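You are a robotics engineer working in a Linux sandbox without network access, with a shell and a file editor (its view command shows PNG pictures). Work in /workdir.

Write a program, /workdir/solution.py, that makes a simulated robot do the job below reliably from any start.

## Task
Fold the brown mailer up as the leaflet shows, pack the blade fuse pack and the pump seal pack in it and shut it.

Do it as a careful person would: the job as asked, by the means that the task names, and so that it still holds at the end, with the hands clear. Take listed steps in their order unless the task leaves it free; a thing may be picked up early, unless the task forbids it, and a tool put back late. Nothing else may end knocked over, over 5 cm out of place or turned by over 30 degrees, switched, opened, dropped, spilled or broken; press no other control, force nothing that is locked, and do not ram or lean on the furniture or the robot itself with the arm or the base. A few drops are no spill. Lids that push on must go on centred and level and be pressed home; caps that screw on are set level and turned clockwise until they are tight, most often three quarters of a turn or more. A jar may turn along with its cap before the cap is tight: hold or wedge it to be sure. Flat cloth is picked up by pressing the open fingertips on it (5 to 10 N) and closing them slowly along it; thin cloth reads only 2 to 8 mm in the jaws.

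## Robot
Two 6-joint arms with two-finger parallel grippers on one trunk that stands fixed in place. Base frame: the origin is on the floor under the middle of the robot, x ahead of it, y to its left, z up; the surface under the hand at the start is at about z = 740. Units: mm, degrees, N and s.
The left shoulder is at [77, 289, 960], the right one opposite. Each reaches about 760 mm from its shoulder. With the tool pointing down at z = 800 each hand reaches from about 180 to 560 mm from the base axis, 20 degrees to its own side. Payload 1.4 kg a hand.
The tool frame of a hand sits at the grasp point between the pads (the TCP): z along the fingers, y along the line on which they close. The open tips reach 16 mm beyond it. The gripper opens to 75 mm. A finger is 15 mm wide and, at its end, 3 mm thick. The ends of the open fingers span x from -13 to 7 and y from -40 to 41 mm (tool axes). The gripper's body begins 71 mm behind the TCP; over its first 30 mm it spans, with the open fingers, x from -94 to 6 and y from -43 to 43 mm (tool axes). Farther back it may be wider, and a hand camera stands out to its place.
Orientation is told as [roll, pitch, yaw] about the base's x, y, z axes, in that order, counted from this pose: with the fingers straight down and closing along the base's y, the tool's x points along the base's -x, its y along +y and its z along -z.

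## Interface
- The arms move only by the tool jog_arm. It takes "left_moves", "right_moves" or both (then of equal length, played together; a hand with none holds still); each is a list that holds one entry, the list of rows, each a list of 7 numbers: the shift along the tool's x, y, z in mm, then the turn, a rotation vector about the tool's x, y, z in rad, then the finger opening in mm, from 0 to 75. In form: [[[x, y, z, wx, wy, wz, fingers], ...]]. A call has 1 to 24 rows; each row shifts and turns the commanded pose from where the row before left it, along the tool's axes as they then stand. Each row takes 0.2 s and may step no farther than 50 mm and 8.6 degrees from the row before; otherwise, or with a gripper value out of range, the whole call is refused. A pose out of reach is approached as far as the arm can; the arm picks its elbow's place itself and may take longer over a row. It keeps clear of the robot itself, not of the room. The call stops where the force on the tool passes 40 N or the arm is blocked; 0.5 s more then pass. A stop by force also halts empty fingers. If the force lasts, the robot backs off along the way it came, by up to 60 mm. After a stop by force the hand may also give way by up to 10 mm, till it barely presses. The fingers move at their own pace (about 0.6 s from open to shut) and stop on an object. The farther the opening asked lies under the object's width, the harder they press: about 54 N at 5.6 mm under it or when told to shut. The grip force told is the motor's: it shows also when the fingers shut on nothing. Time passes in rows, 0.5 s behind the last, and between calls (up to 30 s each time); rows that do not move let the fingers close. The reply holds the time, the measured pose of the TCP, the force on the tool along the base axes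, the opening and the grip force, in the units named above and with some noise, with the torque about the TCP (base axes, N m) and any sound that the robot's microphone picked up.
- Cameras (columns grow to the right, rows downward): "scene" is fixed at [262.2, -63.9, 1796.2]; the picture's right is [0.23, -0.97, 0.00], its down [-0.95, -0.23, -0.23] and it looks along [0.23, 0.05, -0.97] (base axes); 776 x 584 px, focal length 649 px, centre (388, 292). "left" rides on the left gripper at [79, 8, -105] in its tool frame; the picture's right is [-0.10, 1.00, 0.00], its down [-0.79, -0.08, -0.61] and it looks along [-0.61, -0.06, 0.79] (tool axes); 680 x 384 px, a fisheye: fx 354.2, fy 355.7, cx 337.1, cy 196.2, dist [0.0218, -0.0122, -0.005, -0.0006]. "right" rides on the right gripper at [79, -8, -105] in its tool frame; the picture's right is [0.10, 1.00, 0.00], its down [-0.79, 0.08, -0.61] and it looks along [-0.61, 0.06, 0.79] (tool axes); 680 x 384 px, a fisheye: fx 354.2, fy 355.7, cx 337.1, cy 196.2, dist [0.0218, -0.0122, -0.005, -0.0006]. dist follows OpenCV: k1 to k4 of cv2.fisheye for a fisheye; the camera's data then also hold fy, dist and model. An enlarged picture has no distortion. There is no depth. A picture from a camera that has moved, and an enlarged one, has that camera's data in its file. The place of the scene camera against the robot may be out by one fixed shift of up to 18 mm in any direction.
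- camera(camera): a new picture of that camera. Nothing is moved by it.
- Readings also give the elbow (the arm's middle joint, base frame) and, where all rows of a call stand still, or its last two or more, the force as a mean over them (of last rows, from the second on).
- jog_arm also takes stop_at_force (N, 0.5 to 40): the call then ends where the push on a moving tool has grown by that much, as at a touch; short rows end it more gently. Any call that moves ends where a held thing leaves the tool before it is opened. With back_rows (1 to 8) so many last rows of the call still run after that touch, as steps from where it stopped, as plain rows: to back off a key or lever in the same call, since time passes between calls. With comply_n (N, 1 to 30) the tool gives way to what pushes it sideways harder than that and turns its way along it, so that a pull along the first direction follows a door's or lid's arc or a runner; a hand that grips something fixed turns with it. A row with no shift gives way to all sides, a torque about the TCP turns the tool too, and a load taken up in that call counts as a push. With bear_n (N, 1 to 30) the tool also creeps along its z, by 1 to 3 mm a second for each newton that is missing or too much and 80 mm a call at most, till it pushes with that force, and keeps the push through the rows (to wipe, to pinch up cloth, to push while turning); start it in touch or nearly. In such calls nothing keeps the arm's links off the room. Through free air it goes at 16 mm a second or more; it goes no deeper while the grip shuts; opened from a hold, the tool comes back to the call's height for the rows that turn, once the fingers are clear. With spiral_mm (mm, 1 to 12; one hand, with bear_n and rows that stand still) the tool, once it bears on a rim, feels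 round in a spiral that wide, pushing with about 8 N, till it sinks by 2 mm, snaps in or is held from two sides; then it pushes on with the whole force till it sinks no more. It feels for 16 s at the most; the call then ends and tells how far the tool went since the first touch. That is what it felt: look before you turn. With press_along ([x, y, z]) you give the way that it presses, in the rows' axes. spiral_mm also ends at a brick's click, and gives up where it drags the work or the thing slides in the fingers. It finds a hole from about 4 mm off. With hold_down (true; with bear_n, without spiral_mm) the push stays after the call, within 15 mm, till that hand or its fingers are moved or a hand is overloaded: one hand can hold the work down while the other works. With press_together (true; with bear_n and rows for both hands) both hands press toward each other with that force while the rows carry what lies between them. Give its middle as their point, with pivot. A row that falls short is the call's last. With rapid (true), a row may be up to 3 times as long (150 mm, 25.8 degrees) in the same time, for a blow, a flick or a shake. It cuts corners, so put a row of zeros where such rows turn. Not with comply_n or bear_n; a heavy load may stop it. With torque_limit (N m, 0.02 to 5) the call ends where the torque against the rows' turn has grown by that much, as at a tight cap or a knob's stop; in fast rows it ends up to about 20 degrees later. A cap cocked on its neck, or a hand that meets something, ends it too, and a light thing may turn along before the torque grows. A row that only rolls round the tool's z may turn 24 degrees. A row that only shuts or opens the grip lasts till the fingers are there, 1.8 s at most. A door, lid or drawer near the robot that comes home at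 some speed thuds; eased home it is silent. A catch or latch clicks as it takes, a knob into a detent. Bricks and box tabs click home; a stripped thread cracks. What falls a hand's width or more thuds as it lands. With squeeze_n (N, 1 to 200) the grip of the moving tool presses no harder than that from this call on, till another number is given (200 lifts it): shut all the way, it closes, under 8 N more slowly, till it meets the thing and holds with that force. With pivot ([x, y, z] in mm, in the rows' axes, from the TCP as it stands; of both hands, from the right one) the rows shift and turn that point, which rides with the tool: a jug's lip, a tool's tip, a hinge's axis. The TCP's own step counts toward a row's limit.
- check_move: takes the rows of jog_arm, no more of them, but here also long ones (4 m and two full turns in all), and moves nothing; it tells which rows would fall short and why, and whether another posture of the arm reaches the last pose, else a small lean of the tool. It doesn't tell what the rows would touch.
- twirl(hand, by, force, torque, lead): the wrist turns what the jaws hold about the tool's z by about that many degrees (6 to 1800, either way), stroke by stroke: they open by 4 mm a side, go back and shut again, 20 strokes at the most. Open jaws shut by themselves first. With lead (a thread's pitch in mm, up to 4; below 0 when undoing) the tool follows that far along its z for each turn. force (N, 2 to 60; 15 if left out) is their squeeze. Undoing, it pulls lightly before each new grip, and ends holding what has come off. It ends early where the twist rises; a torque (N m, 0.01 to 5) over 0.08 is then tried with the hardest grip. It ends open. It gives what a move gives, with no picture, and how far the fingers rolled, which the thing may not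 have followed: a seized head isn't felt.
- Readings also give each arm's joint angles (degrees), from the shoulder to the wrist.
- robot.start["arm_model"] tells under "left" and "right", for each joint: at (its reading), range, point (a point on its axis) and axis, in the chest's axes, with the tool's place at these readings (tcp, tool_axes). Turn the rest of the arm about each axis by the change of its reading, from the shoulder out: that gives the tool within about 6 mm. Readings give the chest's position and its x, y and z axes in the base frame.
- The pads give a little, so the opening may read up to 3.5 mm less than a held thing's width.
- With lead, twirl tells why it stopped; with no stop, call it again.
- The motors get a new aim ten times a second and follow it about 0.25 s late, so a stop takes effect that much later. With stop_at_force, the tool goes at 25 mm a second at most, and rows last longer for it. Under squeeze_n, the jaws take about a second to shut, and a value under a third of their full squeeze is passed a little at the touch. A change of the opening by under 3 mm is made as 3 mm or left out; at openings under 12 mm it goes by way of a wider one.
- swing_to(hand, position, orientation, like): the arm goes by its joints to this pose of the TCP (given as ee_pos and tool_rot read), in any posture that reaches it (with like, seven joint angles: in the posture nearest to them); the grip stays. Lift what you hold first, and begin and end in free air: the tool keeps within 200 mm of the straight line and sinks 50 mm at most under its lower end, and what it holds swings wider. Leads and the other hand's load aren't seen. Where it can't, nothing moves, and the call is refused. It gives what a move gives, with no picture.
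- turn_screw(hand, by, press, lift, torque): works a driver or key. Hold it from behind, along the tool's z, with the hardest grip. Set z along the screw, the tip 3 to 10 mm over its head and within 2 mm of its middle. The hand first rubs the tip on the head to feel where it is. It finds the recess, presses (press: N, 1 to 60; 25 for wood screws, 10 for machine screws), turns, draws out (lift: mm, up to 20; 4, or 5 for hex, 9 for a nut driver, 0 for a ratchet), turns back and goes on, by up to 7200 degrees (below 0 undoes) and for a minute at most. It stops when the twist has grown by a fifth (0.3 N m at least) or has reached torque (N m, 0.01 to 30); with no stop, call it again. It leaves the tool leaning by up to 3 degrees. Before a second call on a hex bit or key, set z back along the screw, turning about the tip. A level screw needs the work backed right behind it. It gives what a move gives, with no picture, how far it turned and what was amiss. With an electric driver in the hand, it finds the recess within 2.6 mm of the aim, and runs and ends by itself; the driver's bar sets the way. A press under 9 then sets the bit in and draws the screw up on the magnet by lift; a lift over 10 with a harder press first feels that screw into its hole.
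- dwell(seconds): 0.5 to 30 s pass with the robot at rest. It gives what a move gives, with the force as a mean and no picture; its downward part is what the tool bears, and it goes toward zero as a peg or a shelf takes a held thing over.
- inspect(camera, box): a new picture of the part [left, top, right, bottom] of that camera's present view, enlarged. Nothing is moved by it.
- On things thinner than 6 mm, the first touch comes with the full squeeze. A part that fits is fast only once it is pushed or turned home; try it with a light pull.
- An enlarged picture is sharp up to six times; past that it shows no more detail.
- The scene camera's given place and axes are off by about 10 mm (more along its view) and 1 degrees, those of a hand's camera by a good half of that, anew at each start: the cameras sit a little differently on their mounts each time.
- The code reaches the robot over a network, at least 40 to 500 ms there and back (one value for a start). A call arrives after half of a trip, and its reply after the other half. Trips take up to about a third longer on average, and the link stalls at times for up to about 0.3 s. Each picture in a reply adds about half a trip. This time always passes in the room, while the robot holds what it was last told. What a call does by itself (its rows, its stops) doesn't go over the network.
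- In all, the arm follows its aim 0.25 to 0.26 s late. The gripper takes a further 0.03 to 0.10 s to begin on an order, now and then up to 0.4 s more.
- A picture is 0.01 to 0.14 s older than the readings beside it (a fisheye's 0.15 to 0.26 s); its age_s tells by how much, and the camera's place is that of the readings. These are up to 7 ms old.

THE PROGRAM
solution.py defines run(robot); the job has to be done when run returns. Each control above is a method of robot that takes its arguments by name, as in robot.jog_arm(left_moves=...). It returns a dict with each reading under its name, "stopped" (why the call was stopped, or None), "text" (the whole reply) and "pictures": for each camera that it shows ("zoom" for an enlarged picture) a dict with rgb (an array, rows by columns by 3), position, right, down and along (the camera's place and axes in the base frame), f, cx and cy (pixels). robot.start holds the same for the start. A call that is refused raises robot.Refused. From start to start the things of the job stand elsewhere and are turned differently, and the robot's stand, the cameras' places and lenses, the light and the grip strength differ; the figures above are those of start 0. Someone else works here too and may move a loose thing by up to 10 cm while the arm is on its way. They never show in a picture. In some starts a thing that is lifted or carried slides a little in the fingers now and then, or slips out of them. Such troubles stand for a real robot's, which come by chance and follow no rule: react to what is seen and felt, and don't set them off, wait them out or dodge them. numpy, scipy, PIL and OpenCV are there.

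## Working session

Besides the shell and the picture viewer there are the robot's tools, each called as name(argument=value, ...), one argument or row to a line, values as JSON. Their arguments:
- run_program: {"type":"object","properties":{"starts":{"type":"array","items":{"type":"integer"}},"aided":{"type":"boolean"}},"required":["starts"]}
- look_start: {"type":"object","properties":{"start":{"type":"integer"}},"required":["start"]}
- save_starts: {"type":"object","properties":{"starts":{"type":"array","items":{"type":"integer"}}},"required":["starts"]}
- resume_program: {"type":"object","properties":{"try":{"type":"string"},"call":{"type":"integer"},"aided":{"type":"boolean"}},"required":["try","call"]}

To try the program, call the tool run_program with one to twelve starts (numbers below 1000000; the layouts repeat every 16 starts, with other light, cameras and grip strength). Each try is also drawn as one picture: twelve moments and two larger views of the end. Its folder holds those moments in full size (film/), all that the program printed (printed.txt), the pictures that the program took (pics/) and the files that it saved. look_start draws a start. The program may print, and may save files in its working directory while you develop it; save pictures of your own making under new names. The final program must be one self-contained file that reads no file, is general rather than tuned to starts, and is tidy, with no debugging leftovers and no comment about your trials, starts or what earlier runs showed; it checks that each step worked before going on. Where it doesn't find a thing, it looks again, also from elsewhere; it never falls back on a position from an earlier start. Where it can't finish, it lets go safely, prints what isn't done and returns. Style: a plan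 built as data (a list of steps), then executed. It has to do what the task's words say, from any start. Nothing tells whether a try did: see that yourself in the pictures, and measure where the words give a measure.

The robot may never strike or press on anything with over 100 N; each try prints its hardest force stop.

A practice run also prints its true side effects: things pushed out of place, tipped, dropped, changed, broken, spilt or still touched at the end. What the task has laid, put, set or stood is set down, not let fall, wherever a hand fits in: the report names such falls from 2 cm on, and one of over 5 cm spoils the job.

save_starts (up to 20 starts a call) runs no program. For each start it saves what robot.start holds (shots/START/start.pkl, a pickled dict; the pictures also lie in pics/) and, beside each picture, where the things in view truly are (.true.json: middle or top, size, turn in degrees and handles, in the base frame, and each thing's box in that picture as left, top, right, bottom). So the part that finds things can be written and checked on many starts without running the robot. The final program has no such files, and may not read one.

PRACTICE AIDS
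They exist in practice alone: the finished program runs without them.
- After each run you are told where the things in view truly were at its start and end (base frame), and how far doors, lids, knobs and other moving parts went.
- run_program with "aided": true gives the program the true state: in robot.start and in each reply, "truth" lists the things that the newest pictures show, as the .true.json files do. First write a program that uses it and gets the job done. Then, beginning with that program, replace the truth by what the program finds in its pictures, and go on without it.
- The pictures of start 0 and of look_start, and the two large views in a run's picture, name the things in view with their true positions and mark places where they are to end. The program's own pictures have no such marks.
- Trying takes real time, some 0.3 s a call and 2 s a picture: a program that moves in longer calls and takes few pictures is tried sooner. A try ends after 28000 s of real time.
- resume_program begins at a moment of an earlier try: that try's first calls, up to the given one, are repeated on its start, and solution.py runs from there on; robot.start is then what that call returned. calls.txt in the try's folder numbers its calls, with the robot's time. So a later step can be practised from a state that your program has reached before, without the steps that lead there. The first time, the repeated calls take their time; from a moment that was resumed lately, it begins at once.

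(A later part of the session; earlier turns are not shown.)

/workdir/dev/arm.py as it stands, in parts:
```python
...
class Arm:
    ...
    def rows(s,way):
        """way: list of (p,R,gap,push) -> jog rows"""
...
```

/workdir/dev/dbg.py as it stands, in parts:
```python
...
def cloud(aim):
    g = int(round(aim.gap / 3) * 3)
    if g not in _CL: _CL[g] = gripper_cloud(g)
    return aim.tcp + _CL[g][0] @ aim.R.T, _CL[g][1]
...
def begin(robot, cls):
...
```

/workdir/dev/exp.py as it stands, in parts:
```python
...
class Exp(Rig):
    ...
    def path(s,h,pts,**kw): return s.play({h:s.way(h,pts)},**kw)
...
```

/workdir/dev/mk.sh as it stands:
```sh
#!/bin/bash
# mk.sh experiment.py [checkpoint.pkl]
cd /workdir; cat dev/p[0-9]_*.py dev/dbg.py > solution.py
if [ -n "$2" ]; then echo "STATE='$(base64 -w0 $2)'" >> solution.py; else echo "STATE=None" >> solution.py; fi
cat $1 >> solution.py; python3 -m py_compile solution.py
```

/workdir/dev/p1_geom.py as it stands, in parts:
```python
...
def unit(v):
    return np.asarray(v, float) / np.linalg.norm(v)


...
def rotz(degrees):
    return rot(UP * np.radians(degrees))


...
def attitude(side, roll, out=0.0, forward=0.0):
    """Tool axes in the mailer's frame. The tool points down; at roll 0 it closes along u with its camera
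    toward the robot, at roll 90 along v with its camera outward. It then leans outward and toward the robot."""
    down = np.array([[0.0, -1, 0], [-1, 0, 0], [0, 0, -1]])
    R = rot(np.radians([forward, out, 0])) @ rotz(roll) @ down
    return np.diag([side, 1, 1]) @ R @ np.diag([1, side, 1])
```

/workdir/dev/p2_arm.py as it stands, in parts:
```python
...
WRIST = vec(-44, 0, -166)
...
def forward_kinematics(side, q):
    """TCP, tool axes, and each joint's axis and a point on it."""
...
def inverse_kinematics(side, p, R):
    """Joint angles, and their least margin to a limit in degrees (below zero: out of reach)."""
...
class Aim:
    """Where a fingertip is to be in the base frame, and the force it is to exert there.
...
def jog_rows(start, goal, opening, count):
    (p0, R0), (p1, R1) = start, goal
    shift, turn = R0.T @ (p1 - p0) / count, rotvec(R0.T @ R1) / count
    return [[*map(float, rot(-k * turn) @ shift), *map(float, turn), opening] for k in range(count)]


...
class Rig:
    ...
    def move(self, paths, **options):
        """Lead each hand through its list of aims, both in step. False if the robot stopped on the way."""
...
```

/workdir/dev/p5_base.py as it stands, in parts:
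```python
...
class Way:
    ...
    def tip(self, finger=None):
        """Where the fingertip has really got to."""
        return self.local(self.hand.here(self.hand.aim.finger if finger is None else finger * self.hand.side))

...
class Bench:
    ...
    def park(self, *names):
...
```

run_program(
  starts=[5,9,14],
  aided=true,
)

```text
start 5: the program ran to its end; ended at 156 s after 74 calls; force stops 0; side effects: none; picture: runs/022_start5/film.png
truly, at the start (base frame, mm): brown mailer middle [414.0, -7.0, 741.0], turned -112.0 degrees; blade fuse pack middle [478.0, 349.0, 749.0], turned -58.0 degrees; brown mailer inside top [417.0, -9.0, 743.0], turned -112.0 degrees; pump seal pack middle [450.0, -269.0, 749.0], turned -82.0 degrees; brown mailer right front ear middle [288.0, -86.0, 741.0], turned to -0.0 degrees (shut 90.0, open 0.0); brown mailer right outer wall middle [365.0, -128.0, 741.0], turned to -0.0 degrees (shut 90.0, open 0.0); brown mailer right wall top middle [352.0, -160.0, 741.0], turned to 0.0 degrees (shut 90.0, open 0.0); brown mailer right inner wall middle [339.0, -192.0, 741.0], turned to 0.0 degrees (shut 90.0, open 0.0); brown mailer front wall middle [332.0, 26.0, 741.0], turned to 0.0 degrees (shut 90.0, open 0.0); brown mailer right back ear middle [449.0, -151.0, 741.0], turned to 0.0 degrees (shut 90.0, open 0.0); brown mailer left front ear middle [378.0, 136.0, 741.0], turned to -0.0 degrees (shut 90.0, open 0.0); brown mailer back wall middle [495.0, -40.0, 741.0], turned to -0.0 degrees (shut 90.0, open 0.0); brown mailer left outer wall middle [462.0, 113.0, 741.0], turned to -0.0 degrees (shut 90.0, open 0.0); brown mailer left wall top middle [475.0, 146.0, 741.0], turned to 0.0 degrees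 (shut 90.0, open 0.0); brown mailer right lid wing middle [535.0, -175.0, 741.0], turned to 0.0 degrees (shut 90.0, open 0.0); brown mailer left inner wall middle [488.0, 177.0, 741.0], turned to 0.0 degrees (shut 90.0, open 0.0)
truly, at the end (base frame, mm): brown mailer middle [369.0, 2.0, 742.0], turned -101.0 degrees; blade fuse pack middle [478.0, 349.0, 749.0], turned -58.0 degrees; brown mailer inside top [373.0, 1.0, 743.0], turned -101.0 degrees; pump seal pack middle [450.0, -269.0, 749.0], turned -82.0 degrees; brown mailer back wall middle [456.0, -16.0, 742.0], turned to -0.0 degrees (shut 90.0, open 0.0); brown mailer right back ear middle [430.0, -133.0, 742.0], turned to 0.0 degrees (shut 90.0, open 0.0); brown mailer right outer wall middle [344.0, -126.0, 742.0], turned to 0.1 degrees (shut 90.0, open 0.0); brown mailer right wall top middle [337.0, -160.0, 742.0], turned to -0.0 degrees (shut 90.0, open 0.0); brown mailer lid middle [540.0, -33.0, 741.0], turned to 0.0 degrees (shut 90.0, open 0.0); brown mailer right lid wing middle [519.0, -141.0, 742.0], turned to 0.0 degrees (shut 90.0, open 0.0); brown mailer front wall middle [283.0, 19.0, 742.0], turned to 0.0 degrees (shut 90.0, open 0.0); brown mailer right front ear middle [261.0, -99.0, 742.0], turned to 0.0 degrees (shut 90.0, open 0.0); brown mailer right inner wall middle [330.0, -194.0, 742.0], turned to -0.0 degrees (shut 90.0, open 0.0); brown mailer left back ear middle [478.0, 102.0, 742.0], turned to 0.0 degrees (shut 90.0, open 0.0); brown mailer left outer wall middle [395.0, 129.0, 742.0], turned to 0.0 degrees (shut 90.0, open 0.0); brown mailer left lid wing middle [562.0, 75.0, 742.0], turned to 0.0 degrees (shut 90.0, open 0.0)
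truly, parts that move: brown mailer right front ear turns from 90 (shut) to 0 (open) degrees: -0 at the start, -0 to -0 on the way, 0 at the end; brown mailer right outer wall turns from 90 (shut) to 0 (open) degrees: -0 at the start, -0 to 0.1 on the way, 0.1 at the end; brown mailer right wall top turns from 90 (shut) to 0 (open) degrees: 0 at the start, 0 to 0 on the way, -0 at the end; brown mailer right inner wall turns from 90 (shut) to 0 (open) degrees: 0 at the start, 0 to 0 on the way, -0 at the end; brown mailer front wall turns from 90 (shut) to 0 (open) degrees: 0 at the start, 0 to 0 on the way, 0 at the end; brown mailer right back ear turns from 90 (shut) to 0 (open) degrees: 0 at the start, 0 to 0 on the way, 0 at the end; brown mailer left front ear turns from 90 (shut) to 0 (open) degrees: -0 at the start, -0 to -0 on the way, 0 at the end; brown mailer back wall turns from 90 (shut) to 0 (open) degrees: -0 at the start, -0 to -0 on the way, -0 at the end
survey [7, 7] 0.39
[422.  -13.1 740. ] -112.71587862552309
  >>#37 left hand out of reach, approached as far as the arm can: row 1 (row 1: the arm would meet the robot's body; short by 13.0 mm and 3.0 degrees)
#40 dragged |  | M 369 2 -101 |
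  !! left ik 3 wp0 q=[27.5 53.9 45.5 85.4 75.2  4.8]
survey [8, 8] 0.5
[376.6  -3.2 740. ] -102.12475603521452
CK cal call 74 t=156

start 9: the program ran to its end; ended at 143 s after 73 calls; force stops 2, the hardest at 49 N; side effects: none; picture: runs/022_start9/film.png
truly, at the start (base frame, mm): brown mailer middle [486.0, 45.0, 741.0], turned -151.0 degrees; blade fuse pack middle [458.0, 309.0, 749.0], turned -114.0 degrees; brown mailer inside top [488.0, 41.0, 743.0], turned -151.0 degrees; pump seal pack middle [454.0, -340.0, 749.0], turned -109.0 degrees; brown mailer right inner wall middle [311.0, -51.0, 741.0], turned to 0.0 degrees (shut 90.0, open 0.0); brown mailer right front ear middle [339.0, 63.0, 741.0], turned to -0.0 degrees (shut 90.0, open 0.0); brown mailer right wall top middle [341.0, -34.0, 741.0], turned to 0.0 degrees (shut 90.0, open 0.0); brown mailer right outer wall middle [372.0, -17.0, 741.0], turned to -0.0 degrees (shut 90.0, open 0.0); brown mailer right back ear middle [422.0, -89.0, 741.0], turned to 0.0 degrees (shut 90.0, open 0.0); brown mailer front wall middle [444.0, 122.0, 741.0], turned to 0.0 degrees (shut 90.0, open 0.0); brown mailer right lid wing middle [473.0, -161.0, 741.0], turned to 0.0 degrees (shut 90.0, open 0.0); brown mailer back wall middle [528.0, -32.0, 741.0], turned to -0.0 degrees (shut 90.0, open 0.0); brown mailer left front ear middle [549.0, 179.0, 741.0], turned to -0.0 degrees (shut 90.0, open 0.0); brown mailer lid middle [570.0, -108.0, 741.0], turned to -0.0 degrees (shut 90.0, open 0.0); brown mailer left outer wall middle [600.0, 107.0, 741.0], turned to -0.0 degrees (shut 90.0, open 0.0); brown mailer tuck flap middle [609.0, -181.0, 741.0], turned to -0.0 degrees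 (shut 90.0, open 0.0)
truly, at the end (base frame, mm): brown mailer middle [397.0, 54.0, 742.0], turned -98.0 degrees; blade fuse pack middle [435.0, 326.0, 749.0], turned -148.0 degrees; brown mailer inside top [401.0, 53.0, 743.0], turned -98.0 degrees; pump seal pack middle [454.0, -340.0, 749.0], turned -109.0 degrees; brown mailer right outer wall middle [380.0, -75.0, 742.0], turned to -0.0 degrees (shut 90.0, open 0.0); brown mailer right wall top middle [376.0, -109.0, 742.0], turned to -0.5 degrees (shut 90.0, open 0.0); brown mailer right inner wall middle [371.0, -143.0, 742.0], turned to 0.5 degrees (shut 90.0, open 0.0); brown mailer right back ear middle [467.0, -76.0, 742.0], turned to 0.2 degrees (shut 90.0, open 0.0); brown mailer right front ear middle [296.0, -54.0, 742.0], turned to 0.6 degrees (shut 90.0, open 0.0); brown mailer back wall middle [485.0, 42.0, 742.0], turned to -0.1 degrees (shut 90.0, open 0.0); brown mailer front wall middle [310.0, 66.0, 742.0], turned to 1.2 degrees (shut 90.0, open 0.0); brown mailer right lid wing middle [556.0, -78.0, 742.0], turned to -0.0 degrees (shut 90.0, open 0.0); brown mailer lid middle [570.0, 31.0, 742.0], turned to 0.3 degrees (shut 90.0, open 0.0); brown mailer left outer wall middle [414.0, 183.0, 742.0], turned to 0.4 degrees (shut 90.0, open 0.0); brown mailer left back ear middle [499.0, 161.0, 742.0], turned to 0.1 degrees (shut 90.0, open 0.0); brown mailer left front ear middle [327.0, 184.0, 742.0], turned to 0.3 degrees (shut 90.0, open 0.0)
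truly, parts that move: brown mailer right inner wall turns from 90 (shut) to 0 (open) degrees: 0 at the start, 0 to 0.5 on the way, 0.5 at the end; brown mailer right front ear turns from 90 (shut) to 0 (open) degrees: -0 at the start, -0 to 0.6 on the way, 0.6 at the end; brown mailer right wall top turns from 90 (shut) to 0 (open) degrees: 0 at the start, -0.5 to 0.1 on the way, -0.5 at the end; brown mailer right outer wall turns from 90 (shut) to 0 (open) degrees: -0 at the start, -0 to 0.1 on the way, -0 at the end; brown mailer right back ear turns from 90 (shut) to 0 (open) degrees: 0 at the start, 0 to 0.2 on the way, 0.2 at the end; brown mailer front wall turns from 90 (shut) to 0 (open) degrees: 0 at the start, 0 to 1.2 on the way, 1.2 at the end; brown mailer right lid wing turns from 90 (shut) to 0 (open) degrees: 0 at the start, 0 to 0.1 on the way, -0 at the end; brown mailer back wall turns from 90 (shut) to 0 (open) degrees: -0 at the start, -0.1 to 0.1 on the way, -0.1 at the end
survey [7, 6] 0.45
[489.5  59.  740. ] -149.4866514376238
  >>#33 right hand out of reach, approached as far as the arm can: row 15 (row 15: the arm would meet the robot's body; short by 7.0 mm and 0.0 degrees)
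  >>#38 right hand out of reach, approached as far as the arm can: row 14 (row 14: the arm would meet the robot's body; short by 5.0 mm and 0.0 degrees)
#39 dragged |  | M 356 -2 -125 |
  >>#47 stopped in row 6 (left hand): the force on the tool passed its limit at 40 N (the readings are from after the stop); the commanded pose is now the measured one
  >>#66 right hand out of reach, approached as far as the arm can: row 6 (row 6: the arm would meet the robot's body; short by 4.0 mm and 2.0 degrees)
  >>#68 stopped in row 5 (right hand): the force on the tool passed its limit at 49 N (the readings are from after the stop); the commanded pose is now the measured one
survey [6, 1] 7.99
[444.3 113.5 740. ] -119.28728718008445
CK cal call 73 t=142

start 14: the program ran to its end; ended at 152 s after 73 calls; force stops 1, the hardest at 67 N; side effects: none; picture: runs/022_start14/film.png
truly, at the start (base frame, mm): brown mailer middle [311.0, -129.0, 741.0], turned -95.0 degrees; blade fuse pack middle [353.0, 301.0, 749.0], turned 80.0 degrees; brown mailer inside top [315.0, -129.0, 743.0], turned -95.0 degrees; pump seal pack middle [346.0, -446.0, 749.0], turned -57.0 degrees; brown mailer right wall top middle [297.0, -293.0, 741.0], turned to 0.0 degrees (shut 90.0, open 0.0); brown mailer right outer wall middle [300.0, -258.0, 741.0], turned to -0.0 degrees (shut 90.0, open 0.0); brown mailer right inner wall middle [295.0, -327.0, 741.0], turned to 0.0 degrees (shut 90.0, open 0.0); brown mailer right front ear middle [215.0, -241.0, 741.0], turned to -0.0 degrees (shut 90.0, open 0.0); brown mailer right back ear middle [387.0, -255.0, 741.0], turned to 0.0 degrees (shut 90.0, open 0.0); brown mailer front wall middle [224.0, -121.0, 741.0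], turned to 0.0 degrees (shut 90.0, open 0.0); brown mailer back wall middle [399.0, -136.0, 741.0], turned to -0.0 degrees (shut 90.0, open 0.0); brown mailer right lid wing middle [476.0, -253.0, 741.0], turned to 0.0 degrees (shut 90.0, open 0.0); brown mailer lid middle [485.0, -143.0, 741.0], turned to -0.0 degrees (shut 90.0, open 0.0); brown mailer left front ear middle [235.0, -2.0, 741.0], turned to -0.0 degrees (shut 90.0, open 0.0); brown mailer left outer wall middle [322.0, 1.0, 741.0], turned to -0.0 degrees (shut 90.0, open 0.0); brown mailer left back ear middle [407.0, -16.0, 741.0], turned to 0.0 degrees (shut 90.0, open 0.0)
truly, at the end (base frame, mm): brown mailer middle [323.0, -81.0, 742.0], turned -110.0 degrees; blade fuse pack middle [353.0, 301.0, 749.0], turned 80.0 degrees; brown mailer inside top [326.0, -83.0, 743.0], turned -110.0 degrees; pump seal pack middle [415.0, -461.0, 749.0], turned -44.0 degrees; brown mailer right inner wall middle [254.0, -268.0, 742.0], turned to 0.0 degrees (shut 90.0, open 0.0); brown mailer right wall top middle [266.0, -236.0, 742.0], turned to 0.0 degrees (shut 90.0, open 0.0); brown mailer right outer wall middle [278.0, -203.0, 742.0], turned to 0.0 degrees (shut 90.0, open 0.0); brown mailer right back ear middle [363.0, -224.0, 742.0], turned to 0.0 degrees (shut 90.0, open 0.0); brown mailer right front ear middle [200.0, -164.0, 742.0], turned to 0.7 degrees (shut 90.0, open 0.0); brown mailer right lid wing middle [449.0, -245.0, 742.0], turned to -0.1 degrees (shut 90.0, open 0.0); brown mailer back wall middle [405.0, -112.0, 742.0], turned to -0.0 degrees (shut 90.0, open 0.0); brown mailer lid middle [486.0, -142.0, 742.0], turned to 0.1 degrees (shut 90.0, open 0.0); brown mailer front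 wall middle [240.0, -51.0, 742.0], turned to 1.2 degrees (shut 90.0, open 0.0); brown mailer tuck flap middle [564.0, -170.0, 742.0], turned to -0.1 degrees (shut 90.0, open 0.0); brown mailer left inner wall middle [391.0, 105.0, 742.0], turned to 0.1 degrees (shut 90.0, open 0.0); brown mailer left back ear middle [445.0, 1.0, 742.0], turned to 0.9 degrees (shut 90.0, open 0.0)
truly, parts that move: brown mailer right wall top turns from 90 (shut) to 0 (open) degrees: 0 at the start, 0 to 0 on the way, 0 at the end; brown mailer right outer wall turns from 90 (shut) to 0 (open) degrees: -0 at the start, -0 to -0 on the way, 0 at the end; brown mailer right inner wall turns from 90 (shut) to 0 (open) degrees: 0 at the start, 0 to 0.1 on the way, 0 at the end; brown mailer right front ear turns from 90 (shut) to 0 (open) degrees: -0 at the start, -0 to 0.7 on the way, 0.7 at the end; brown mailer right back ear turns from 90 (shut) to 0 (open) degrees: 0 at the start, 0 to 0 on the way, 0 at the end; brown mailer front wall turns from 90 (shut) to 0 (open) degrees: 0 at the start, 0 to 1.2 on the way, 1.2 at the end; brown mailer back wall turns from 90 (shut) to 0 (open) degrees: -0 at the start, -0 to -0 on the way, -0 at the end; brown mailer right lid wing turns from 90 (shut) to 0 (open) degrees: 0 at the start, -0.1 to 0 on the way, -0.1 at the end
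survey [6, 8] 0.48
[ 300.7 -134.7  740. ] -95.58009681366407
  >>#32 right hand out of reach, approached as far as the arm can: row 17 (row 17: the arm would meet the robot's body; short by 7.0 mm and 0.0 degrees)
  >>#34 left hand out of reach, approached as far as the arm can: row 1 (row 1: the arm would meet the robot's body; short by 15.0 mm and 1.0 degrees)
  >>#40 left hand out of reach, approached as far as the arm can: row 8 (row 8: the arm would meet the robot's body; short by 3.0 mm and 0.0 degrees)
#41 dragged |  | M 313 -103 -100 |
  >>#42 right hand out of reach, approached as far as the arm can: row 5 (row 5: the arm would meet the robot's body; short by 30.0 mm and 3.0 degrees)
  >>#43 left hand out of reach, approached as far as the arm can: row 3 (row 3: the arm would meet the robot's body; short by 5.0 mm and 1.0 degrees)
  >>#45 stopped in row 9 (left hand): the force on the tool passed its limit at 67 N (the readings are from after the stop); the commanded pose is now the measured one
  !! left ik 0 wp0 q=[41.5 57.8 38.2 85.  74.5 19.3]
  >>#58 right hand out of reach, approached as far as the arm can: row 1 (row 1: the arm would meet the robot's body; short by 39.0 mm and 2.0 degrees)
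  >>#64 right hand out of reach, approached as far as the arm can: row 13 (row 13: joint 6 at its end (1 is at the shoulder); short by 3.0 mm and 3.0 degrees)
  >>#66 right hand out of reach, approached as far as the arm can: row 4 (row 4: the arm would meet the robot's body; short by 7.0 mm and 3.0 degrees)
  >>#68 right hand out of reach, approached as far as the arm can: row 1 (row 1: the arm would meet the robot's body; short by 11.0 mm and 7.0 degrees)
  >>#70 right hand out of reach, approached as far as the arm can: row 5 (row 5: joint 6 at its end (1 is at the shoulder); short by 2.0 mm and 3.0 degrees)
survey [6, 8] 17.63
[300.4 -98.5 740. ] -112.24385236125167
CK cal call 73 t=151
```

```bash
cd /workdir && sed -n 32,42p runs/022_start14/calls.txt | cut -c1-200; ls runs | tail -3; cat > dev/x2.py <<'EOF'
import re
def probe(J,name,aims):
    h=J.rig.hands[name]; cur=h.command; rows=[]
    for a in aims: rows+=jog_rows(cur,(a.tcp,a.R),0.,1); cur=(a.tcp,a.R)
    for r in rows: r[6]=float(aims[0].gap)
    return J.rig.robot._r.check_move(**{name+'_moves':[rows]})['text']
def run(robot):
    J=begin(robot,Bench); J.park('left'); out=[]; M=rotz(-90); rs=np.random.RandomState(0)
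    J.rig.move({'right':[Aim((400,-150,900),M@attitude(1,30,10,0),0)]})
    for k in range(110):
        lean=(rs.choice([0,45,90]),rs.choice([0,15,30,50]),rs.choice([-15,0,15,30,45])); y=rs.choice([60,0,-80,-160]); z=rs.choice([745,790,850]); R=M@attitude(1,*lean)
        x0=330-(R@(WRIST-[1,0,16]))[0]; aims=[Aim((x0-9*i,y,z),R,0) for i in range(24)]
        if inverse_kinematics(1,aims[0].tcp,R)[1]<2: continue
        t=probe(J,'right',aims); out.append(('body',lean,[(a.tcp,a.R) for a in aims],t,None))
        if len(out)<3: print(t[:700])
    for j in range(6):
        L=Aim((380,20,790),M@attitude(-1,rs.choice([0,90]),rs.choice([0,25,45]),rs.choice([-15,0,15])),0); J.rig.move({'left':[Aim((380,150,880),L.R,0),L]})
        for k in range(14):
            lean=(rs.choice([0,90]),rs.choice([0,15,35]),rs.choice([-15,0,15])); R=M@attitude(1,*lean); x=rs.choice([320,380,430]); z=rs.choice([760,790,850,900])
            aims=[Aim((x,-170+10*i,z),R,0) for i in range(24)]
            out.append(('arm',lean,[(a.tcp,a.R) for a in aims],probe(J,'right',aims),J.rig.hands['left'].reading))
        J.rig.move({'left':[Aim((380,150,880),L.R,0)]})
    print(out[-1][3][:500]); pickle.dump(out,open('probe.pkl','wb'))
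EOF
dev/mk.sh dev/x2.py
```

```text
32 73.2 s jog_arm
33 75.0 s jog_arm
34 76.0 s jog_arm
35 81.6 s jog_arm
36 83.6 s jog_arm
37 85.2 s jog_arm
38 86.3 s jog_arm
39 91.9 s jog_arm
40 94.3 s jog_arm
41 94.6 s camera
42 96.5 s jog_arm
022_start14
022_start5
022_start9
```

run_program(
  starts=[12],
)

```text
start 12: the program ran to its end; ended at 57 s after 208 calls; force stops 0; side effects: none; picture: runs/023_start12/film.png
truly, at the start (base frame, mm): brown mailer middle [423.0, -52.0, 741.0], turned -79.0 degrees; blade fuse pack middle [403.0, 315.0, 749.0], turned -10.0 degrees; brown mailer inside top [427.0, -51.0, 743.0], turned -79.0 degrees; pump seal pack middle [416.0, -358.0, 749.0], turned -89.0 degrees; brown mailer right front ear middle [360.0, -186.0, 741.0], turned to -0.0 degrees (shut 90.0, open 0.0); brown mailer left front ear middle [316.0, 50.0, 741.0], turned to -0.0 degrees (shut 90.0, open 0.0); brown mailer left wall top middle [393.0, 110.0, 741.0], turned to 0.0 degrees (shut 90.0, open 0.0); brown mailer left outer wall middle [399.0, 76.0, 741.0], turned to -0.0 degrees (shut 90.0, open 0.0); brown mailer left inner wall middle [386.0, 144.0, 741.0], turned to 0.0 degrees (shut 90.0, open 0.0); brown mailer right outer wall middle [447.0, -180.0, 741.0], turned to -0.0 degrees (shut 90.0, open 0.0); brown mailer right wall top middle [454.0, -214.0, 741.0], turned to 0.0 degrees (shut 90.0, open 0.0); brown mailer front wall middle [337.0, -68.0, 741.0], turned to 0.0 degrees (shut 90.0, open 0.0); brown mailer right inner wall middle [460.0, -248.0, 741.0], turned to 0.0 degrees (shut 90.0, open 0.0); brown mailer left back ear middle [486.0, 82.0, 741.0], turned to 0.0 degrees (shut 90.0, open 0.0); brown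 mailer right back ear middle [531.0, -154.0, 741.0], turned to 0.0 degrees (shut 90.0, open 0.0); brown mailer back wall middle [510.0, -35.0, 741.0], turned to -0.0 degrees (shut 90.0, open 0.0)
truly, at the end (base frame, mm): brown mailer middle [423.0, -52.0, 741.0], turned -79.0 degrees; blade fuse pack middle [403.0, 315.0, 749.0], turned -10.0 degrees; brown mailer inside top [427.0, -51.0, 743.0], turned -79.0 degrees; pump seal pack middle [416.0, -358.0, 749.0], turned -89.0 degrees; brown mailer left inner wall middle [386.0, 144.0, 741.0], turned to 0.0 degrees (shut 90.0, open 0.0); brown mailer left wall top middle [393.0, 110.0, 741.0], turned to 0.0 degrees (shut 90.0, open 0.0); brown mailer right outer wall middle [447.0, -180.0, 741.0], turned to -0.0 degrees (shut 90.0, open 0.0); brown mailer right front ear middle [360.0, -186.0, 741.0], turned to -0.0 degrees (shut 90.0, open 0.0); brown mailer right wall top middle [454.0, -214.0, 741.0], turned to 0.0 degrees (shut 90.0, open 0.0); brown mailer left outer wall middle [399.0, 76.0, 741.0], turned to -0.0 degrees (shut 90.0, open 0.0); brown mailer front wall middle [337.0, -68.0, 741.0], turned to 0.0 degrees (shut 90.0, open 0.0); brown mailer right inner wall middle [460.0, -248.0, 741.0], turned to 0.0 degrees (shut 90.0, open 0.0); brown mailer left back ear middle [486.0, 82.0, 741.0], turned to 0.0 degrees (shut 90.0, open 0.0); brown mailer right back ear middle [531.0, -154.0, 741.0], turned to 0.0 degrees (shut 90.0, open 0.0); brown mailer left front ear middle [316.0, 50.0, 741.0], turned to -0.0 degrees (shut 90.0, open 0.0); brown mailer back wall middle [510.0, -35.0, 741.0], turned to -0.0 degrees (shut 90.0, open 0.0)
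truly, parts that move: brown mailer right front ear turns from 90 (shut) to 0 (open) degrees: -0 at the start, -0 to -0 on the way, -0 at the end; brown mailer left front ear turns from 90 (shut) to 0 (open) degrees: -0 at the start, -0 to -0 on the way, -0 at the end; brown mailer left wall top turns from 90 (shut) to 0 (open) degrees: 0 at the start, 0 to 0 on the way, 0 at the end; brown mailer left outer wall turns from 90 (shut) to 0 (open) degrees: -0 at the start, -0 to -0 on the way, -0 at the end; brown mailer left inner wall turns from 90 (shut) to 0 (open) degrees: 0 at the start, 0 to 0 on the way, 0 at the end; brown mailer right outer wall turns from 90 (shut) to 0 (open) degrees: -0 at the start, -0 to -0 on the way, -0 at the end; brown mailer right wall top turns from 90 (shut) to 0 (open) degrees: 0 at the start, 0 to 0 on the way, 0 at the end; brown mailer front wall turns from 90 (shut) to 0 (open) degrees: 0 at the start, 0 to 0 on the way, 0 at the end
right hand would fall short: row 10, 11, 12, 13, 14, 15, 16, 17, 18, 19, 20, 21, 22, 23, 24 (row 10: the arm would meet the robot's body; short by 4.0 mm and 0.0 degrees; no clear posture reaches the last pose from here)
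right hand would fall short: row 17, 18, 19, 20, 21, 22, 23, 24 (row 17: the arm would meet the robot's body; short by 6.0 mm and 0.0 degrees; no clear posture reaches the last pose from here; it does with the tool turned by [-3.0, 13.0, 7.0] degrees about the base axes)
  >>#9 left hand out of reach, approached as far as the arm can: row 15 (row 15: the arm would meet the other arm; short by 26.0 mm and 0.0 degrees)
right hand would fall short: row 22, 23, 24 (row 22: the arm would meet the other arm; short by 7.0 mm and 0.0 degrees; no clear posture reaches the last pose from here; it does with the tool turned by [15.0, 0.0, 0.0] degrees about the base axes)
```

```bash
cd /workdir && cat > /tmp/pr.py <<'EOF'
import sys,pickle,re,numpy as np
sys.path.insert(0,'/workdir'); import solution as S
from scipy.spatial import cKDTree
D=pickle.load(open('/workdir/runs/023_start12/probe.pkl','rb')); rows=[]
for kind,lean,P,t,L in D:
    m=re.search(r'\(row (\d+): ([^;]*); short by ([\d.]+)',t)
    if not m: continue
    k=int(m[1])-1; why=m[2][-16:]
    if k==0: continue
    p,R=P[k]; p=p+S.unit(P[k-1][0]-p)*float(m[3]); q=S.inverse_kinematics(1,p,R)[0]; at=S.forward_kinematics(1,q)[3]
    a=S.Aim(p+R@[1,0,16],R,0); C,N=S.cloud(a)
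    if kind=='body':
        hi=C[:,2]>780; i=np.where(hi,C[:,0],999).argmin()
        rows.append((round(at[4][2]),f"{why[-6:]} {tuple(map(int,lean))} tip{a.tip.round()} wr{at[4].round()} kn{at[3].round()} {N[i]}{C[i].round()}"))
    else:
        C2,N2=S.cloud(S.Aim(L[0]+L[1]@[1,0,16],L[1],0)); d,j=cKDTree(C2).query(C); i=d.argmin(); at2=S.forward_kinematics(-1,S.inverse_kinematics(-1,*L)[0])[3]
        print('arm',why[-6:],f'{d[i]:.0f} {N[i]} {N2[j[i]]} wr {np.linalg.norm(at[4]-at2[4]):.0f}',end=' | ')
print()
for r in sorted(rows)[::2]: print(r[1].replace('.',''))
EOF
python3 /tmp/pr.py
```

```text
arm er arm 3 body body wr 150 | arm er arm 2 finger body wr 150 | arm er arm 1 finger finger wr 145 | arm er arm 2 tip body wr 188 | arm er arm 1 body finger wr 151 | arm er arm 1 body body wr 144 | arm er arm 2 body wrist wr 146 | arm er arm 1 body body wr 149 | arm er arm 3 body body wr 160 | arm er arm 2 finger finger wr 152 | arm er arm 1 stalk body wr 137 | arm er arm 4 body body wr 154 | arm er arm 0 finger finger wr 148 | arm er arm 16 finger wrist wr 156 | arm er arm 25 finger body wr 164 | arm er arm 1 finger finger wr 135 | arm er arm 2 tip wrist wr 186 | arm er arm 1 body body wr 132 | arm er arm 1 finger finger wr 135 | arm ulder) 51 tip body wr 206 | arm er arm 1 body body wr 132 | arm er arm 9 tip body wr 203 | arm er arm 2 tip wrist wr 186 | arm er arm 1 body finger wr 159 | arm er arm 1 finger body wr 197 | arm er arm 2 tip body wr 214 | arm er arm 1 finger wrist wr 159 | arm ulder) 30 tip body wr 260 | arm er arm 4 body body wr 152 | arm er arm 1 body finger wr 139 | arm er arm 2 body finger wr 153 | arm er arm 28 finger body wr 204 | arm er arm 19 tip body wr 201 | arm er arm 45 body body wr 140 | arm er arm 2 body body wr 132 | arm er arm 20 body body wr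 160 | arm er arm 4 body body wr 147 | arm er arm 14 tip body wr 189 | arm er arm 4 body finger wr 155 | arm er arm 2 body body wr 132 | arm er arm 28 finger body wr 162 | arm er arm 0 finger finger wr 152 | arm er arm 2 tip body wr 194 | arm er arm 1 finger body wr 150 | arm er arm 23 wrist cam wr 173 | arm er arm 24 finger cam wr 250 | arm ulder) 3 body body wr 162 | arm er arm 2 body finger wr 150 | arm er arm 2 tip body wr 177 | arm er arm 21 body finger wr 153 | arm er arm 4 wrist cam wr 178 | arm er arm 38 finger cam wr 221 | arm er arm 3 finger tip wr 173 | arm osture 32 body finger wr 224 | arm ulder) 9 tip body wr 251 | arm er arm 2 body finger wr 138 | arm er arm 1 finger finger wr 137 | 
ulder) (0, 50, 45) tip[ 355 -160  745] wr[ 275 -299  843] kn[ 212 -299  882] wrist[ 230 -305  847]
s body (0, 50, -15) tip[231 -80 745] wr[ 316 -213  846] kn[ 313 -214  920] cam[ 163 -184  828]
s body (0, 50, 30) tip[275 -80 745] wr[ 235 -222  860] kn[ 181 -246  905] cam[ 127 -155  786]
s body (0, 50, 15) tip[294   0 745] wr[ 296 -143  867] kn[ 253 -171  919] cam[168 -89 819]
s body (90, 0, 45) tip[318 -80 745] wr[189 -35 874] kn[176 -62 941] wrist[143 -32 876]
ulder) (0, 30, 45) tip[ 300 -160  745] wr[ 209 -250  882] kn[ 153 -269  927] cam[ 148 -198  782]
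s body (45, 30, 45) tip[279  60 745] wr[173  -0 887] kn[154 -52 937] wrist[128  -8 887]
s body (0, 50, -15) tip[168 -80 790] wr[ 253 -213  891] kn[ 242 -218  964] cam[ 100 -184  873]
ulder) (90, 50, 15) tip[ 244 -160  745] wr[ 198 -269  891] kn[ 159 -277  953] wrist[ 160 -289  907]
s body (90, 30, 30) tip[261   0 745] wr[168 -48 901] kn[149 -92 957] wrist[125 -57 913]
s body (0, 15, -15) tip[ 158 -160  745] wr[ 248 -205  903] kn[ 256 -201  977] cam[  94 -204  873]
s body (0, 50, 30) tip[314   0 790] wr[ 274 -142  905] kn[ 224 -179  946] cam[166 -75 831]
s body (0, 50, 0) tip[255  60 790] wr[300 -79 907] kn[ 266 -111  965] cam[159 -56 871]
s body (45, 30, 30) tip[283   0 745] wr[220 -63 910] kn[ 192 -104  965] cam[ 157 -109  784]
s body (0, 50, 15) tip[294 -80 790] wr[ 296 -223  912] kn[ 254 -236  971] cam[ 168 -169  864]
ulder) (90, 30, 45) tip[ 322 -160  790] wr[ 191 -202  917] kn[ 143 -238  960] wrist[ 145 -209  918]
s body (45, 0, 30) tip[ 295 -160  745] wr[ 232 -128  919] kn[ 212 -148  987] cam[ 159 -219  829]
s body (90, 30, -15) tip[180  60 745] wr[228   9 919] kn[215 -14 988] body[156  17 813]
s body (0, 15, 0) tip[248   0 745] wr[293 -47 921] kn[283 -58 993] cam[152 -48 878]
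s body (45, 50, 30) tip[274 -80 790] wr[ 215 -199  923] kn[ 164 -232  965] cam[ 157 -206  787]
s body (0, 15, 15) tip[298 -80 745] wr[ 295 -128  926] kn[ 274 -144  995] cam[ 169 -101  855]
s body (90, 15, -15) tip[180 -80 745] wr[228 -83 926] kn[ 226  -86 1000] body[ 157 -105  822]
s body (0, 0, 0) tip[171  60 745] wr[216  60 927] kn[ 216   60 1001] cam[ 75  48 886]
s body (45, 0, 0) tip[ 193 -160  745] wr[ 225 -128  927] kn[ 225 -128 1001] cam[ 117 -219  886]
s body (90, 0, 0) tip[208   0 745] wr[208  45 927] kn[ 208   45 1001] body[165  95 846]
s body (45, 15, 0) tip[234  60 745] wr[266  44 929] kn[ 257   29 1001] cam[158 -32 857]
s body (0, 30, -15) tip[ 170 -160  790] wr[ 258 -247  931] kn[ 267 -244 1004] cam[ 104 -233  903]
s body (45, 15, 45) tip[310  60 790] wr[202  45 943] kn[ 186    6 1003] wrist[156  42 945]
s body (0, 50, 45) tip[323   0 850] wr[ 243 -139  948] kn[ 192 -184  977] cam[162 -59 853]
s body (45, 30, -15) tip[168  60 790] wr[246  -0 950] kn[ 233  -21 1019] cam[119 -53 875]
s body (0, 0, 45) tip[335 -80 790] wr[238 -80 951] kn[ 213 -111 1013] cam[167 -92 822]
s body (45, 15, -15) tip[168  60 790] wr[246  45 960] kn[ 242   38 1033] cam[121 -29 901]
s body (45, 15, -15) tip[170   0 790] wr[248 -15 960] kn[ 245  -20 1033] cam[123 -89 901]
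s body (0, 15, 0) tip[171  60 790] wr[216  13 966] kn[ 208   -3 1038] cam[ 75  14 914]
s body (0, 0, 30) tip[ 319 -160  790] wr[ 267 -160  970] kn[ 241 -178 1037] cam[ 165 -172  864]
s body (0, 0, 30) tip[319 -80 790] wr[267 -80 970] kn[ 248 -100 1039] cam[165 -92 864]
s body (90, 15, -15) tip[170  60 790] wr[218  57 971] kn[ 214   48 1044] body[147  35 867]
s body (0, 0, 0) tip[171  60 790] wr[216  60 972] kn[ 216   60 1046] cam[ 75  48 931]
s body (0, 50, 15) tip[173   0 850] wr[ 175 -143  972] kn[ 141 -189 1019] cam[ 47 -89 924]
s body (45, 15, 0) tip[ 184 -160  790] wr[ 216 -176  974] kn[ 206 -184 1047] cam[ 108 -252  902]
s body (0, 0, 15) tip[ 189 -160  790] wr[ 185 -160  977] kn[ 176 -170 1050] cam[  59 -172  901]
s body (45, 50, 30) tip[ 274 -160  850] wr[ 215 -279  983] kn[ 163 -286 1035] cam[ 157 -286  847]
s body (45, 30, 45) tip[ 298 -160  850] wr[ 192 -220  992] kn[ 141 -251 1036] wrist[ 147 -228  992]
s body (0, 30, 30) tip[175 -80 850] wr[ 127 -173 1006] kn[ 104 -216 1062] cam[  22 -124  914]
s body (0, 30, 0) tip[170 -80 850] wr[ 215 -171 1008] kn[ 195 -187 1077] cam[  74 -161  966]
s body (0, 0, -15) tip[170 -80 850] wr[ 261  -80 1014] kn[ 270  -70 1087] cam[107 -92 985]
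s body (45, 30, 30) tip[191 -80 850] wr[ 128 -143 1015] kn[ 109 -187 1071] cam[  65 -189  889]
s body (90, 30, -15) tip[ 167 -160  850] wr[ 215 -211 1024] kn[ 213 -212 1098] body[ 143 -203  918]
s body (45, 0, 0) tip[170 -80 850] wr[ 202  -48 1032] kn[ 202  -48 1106] cam[  94 -139  991]
s body (45, 15, 0) tip[170   0 850] wr[ 202  -16 1034] kn[ 194  -32 1106] cam[ 94 -92 962]
```

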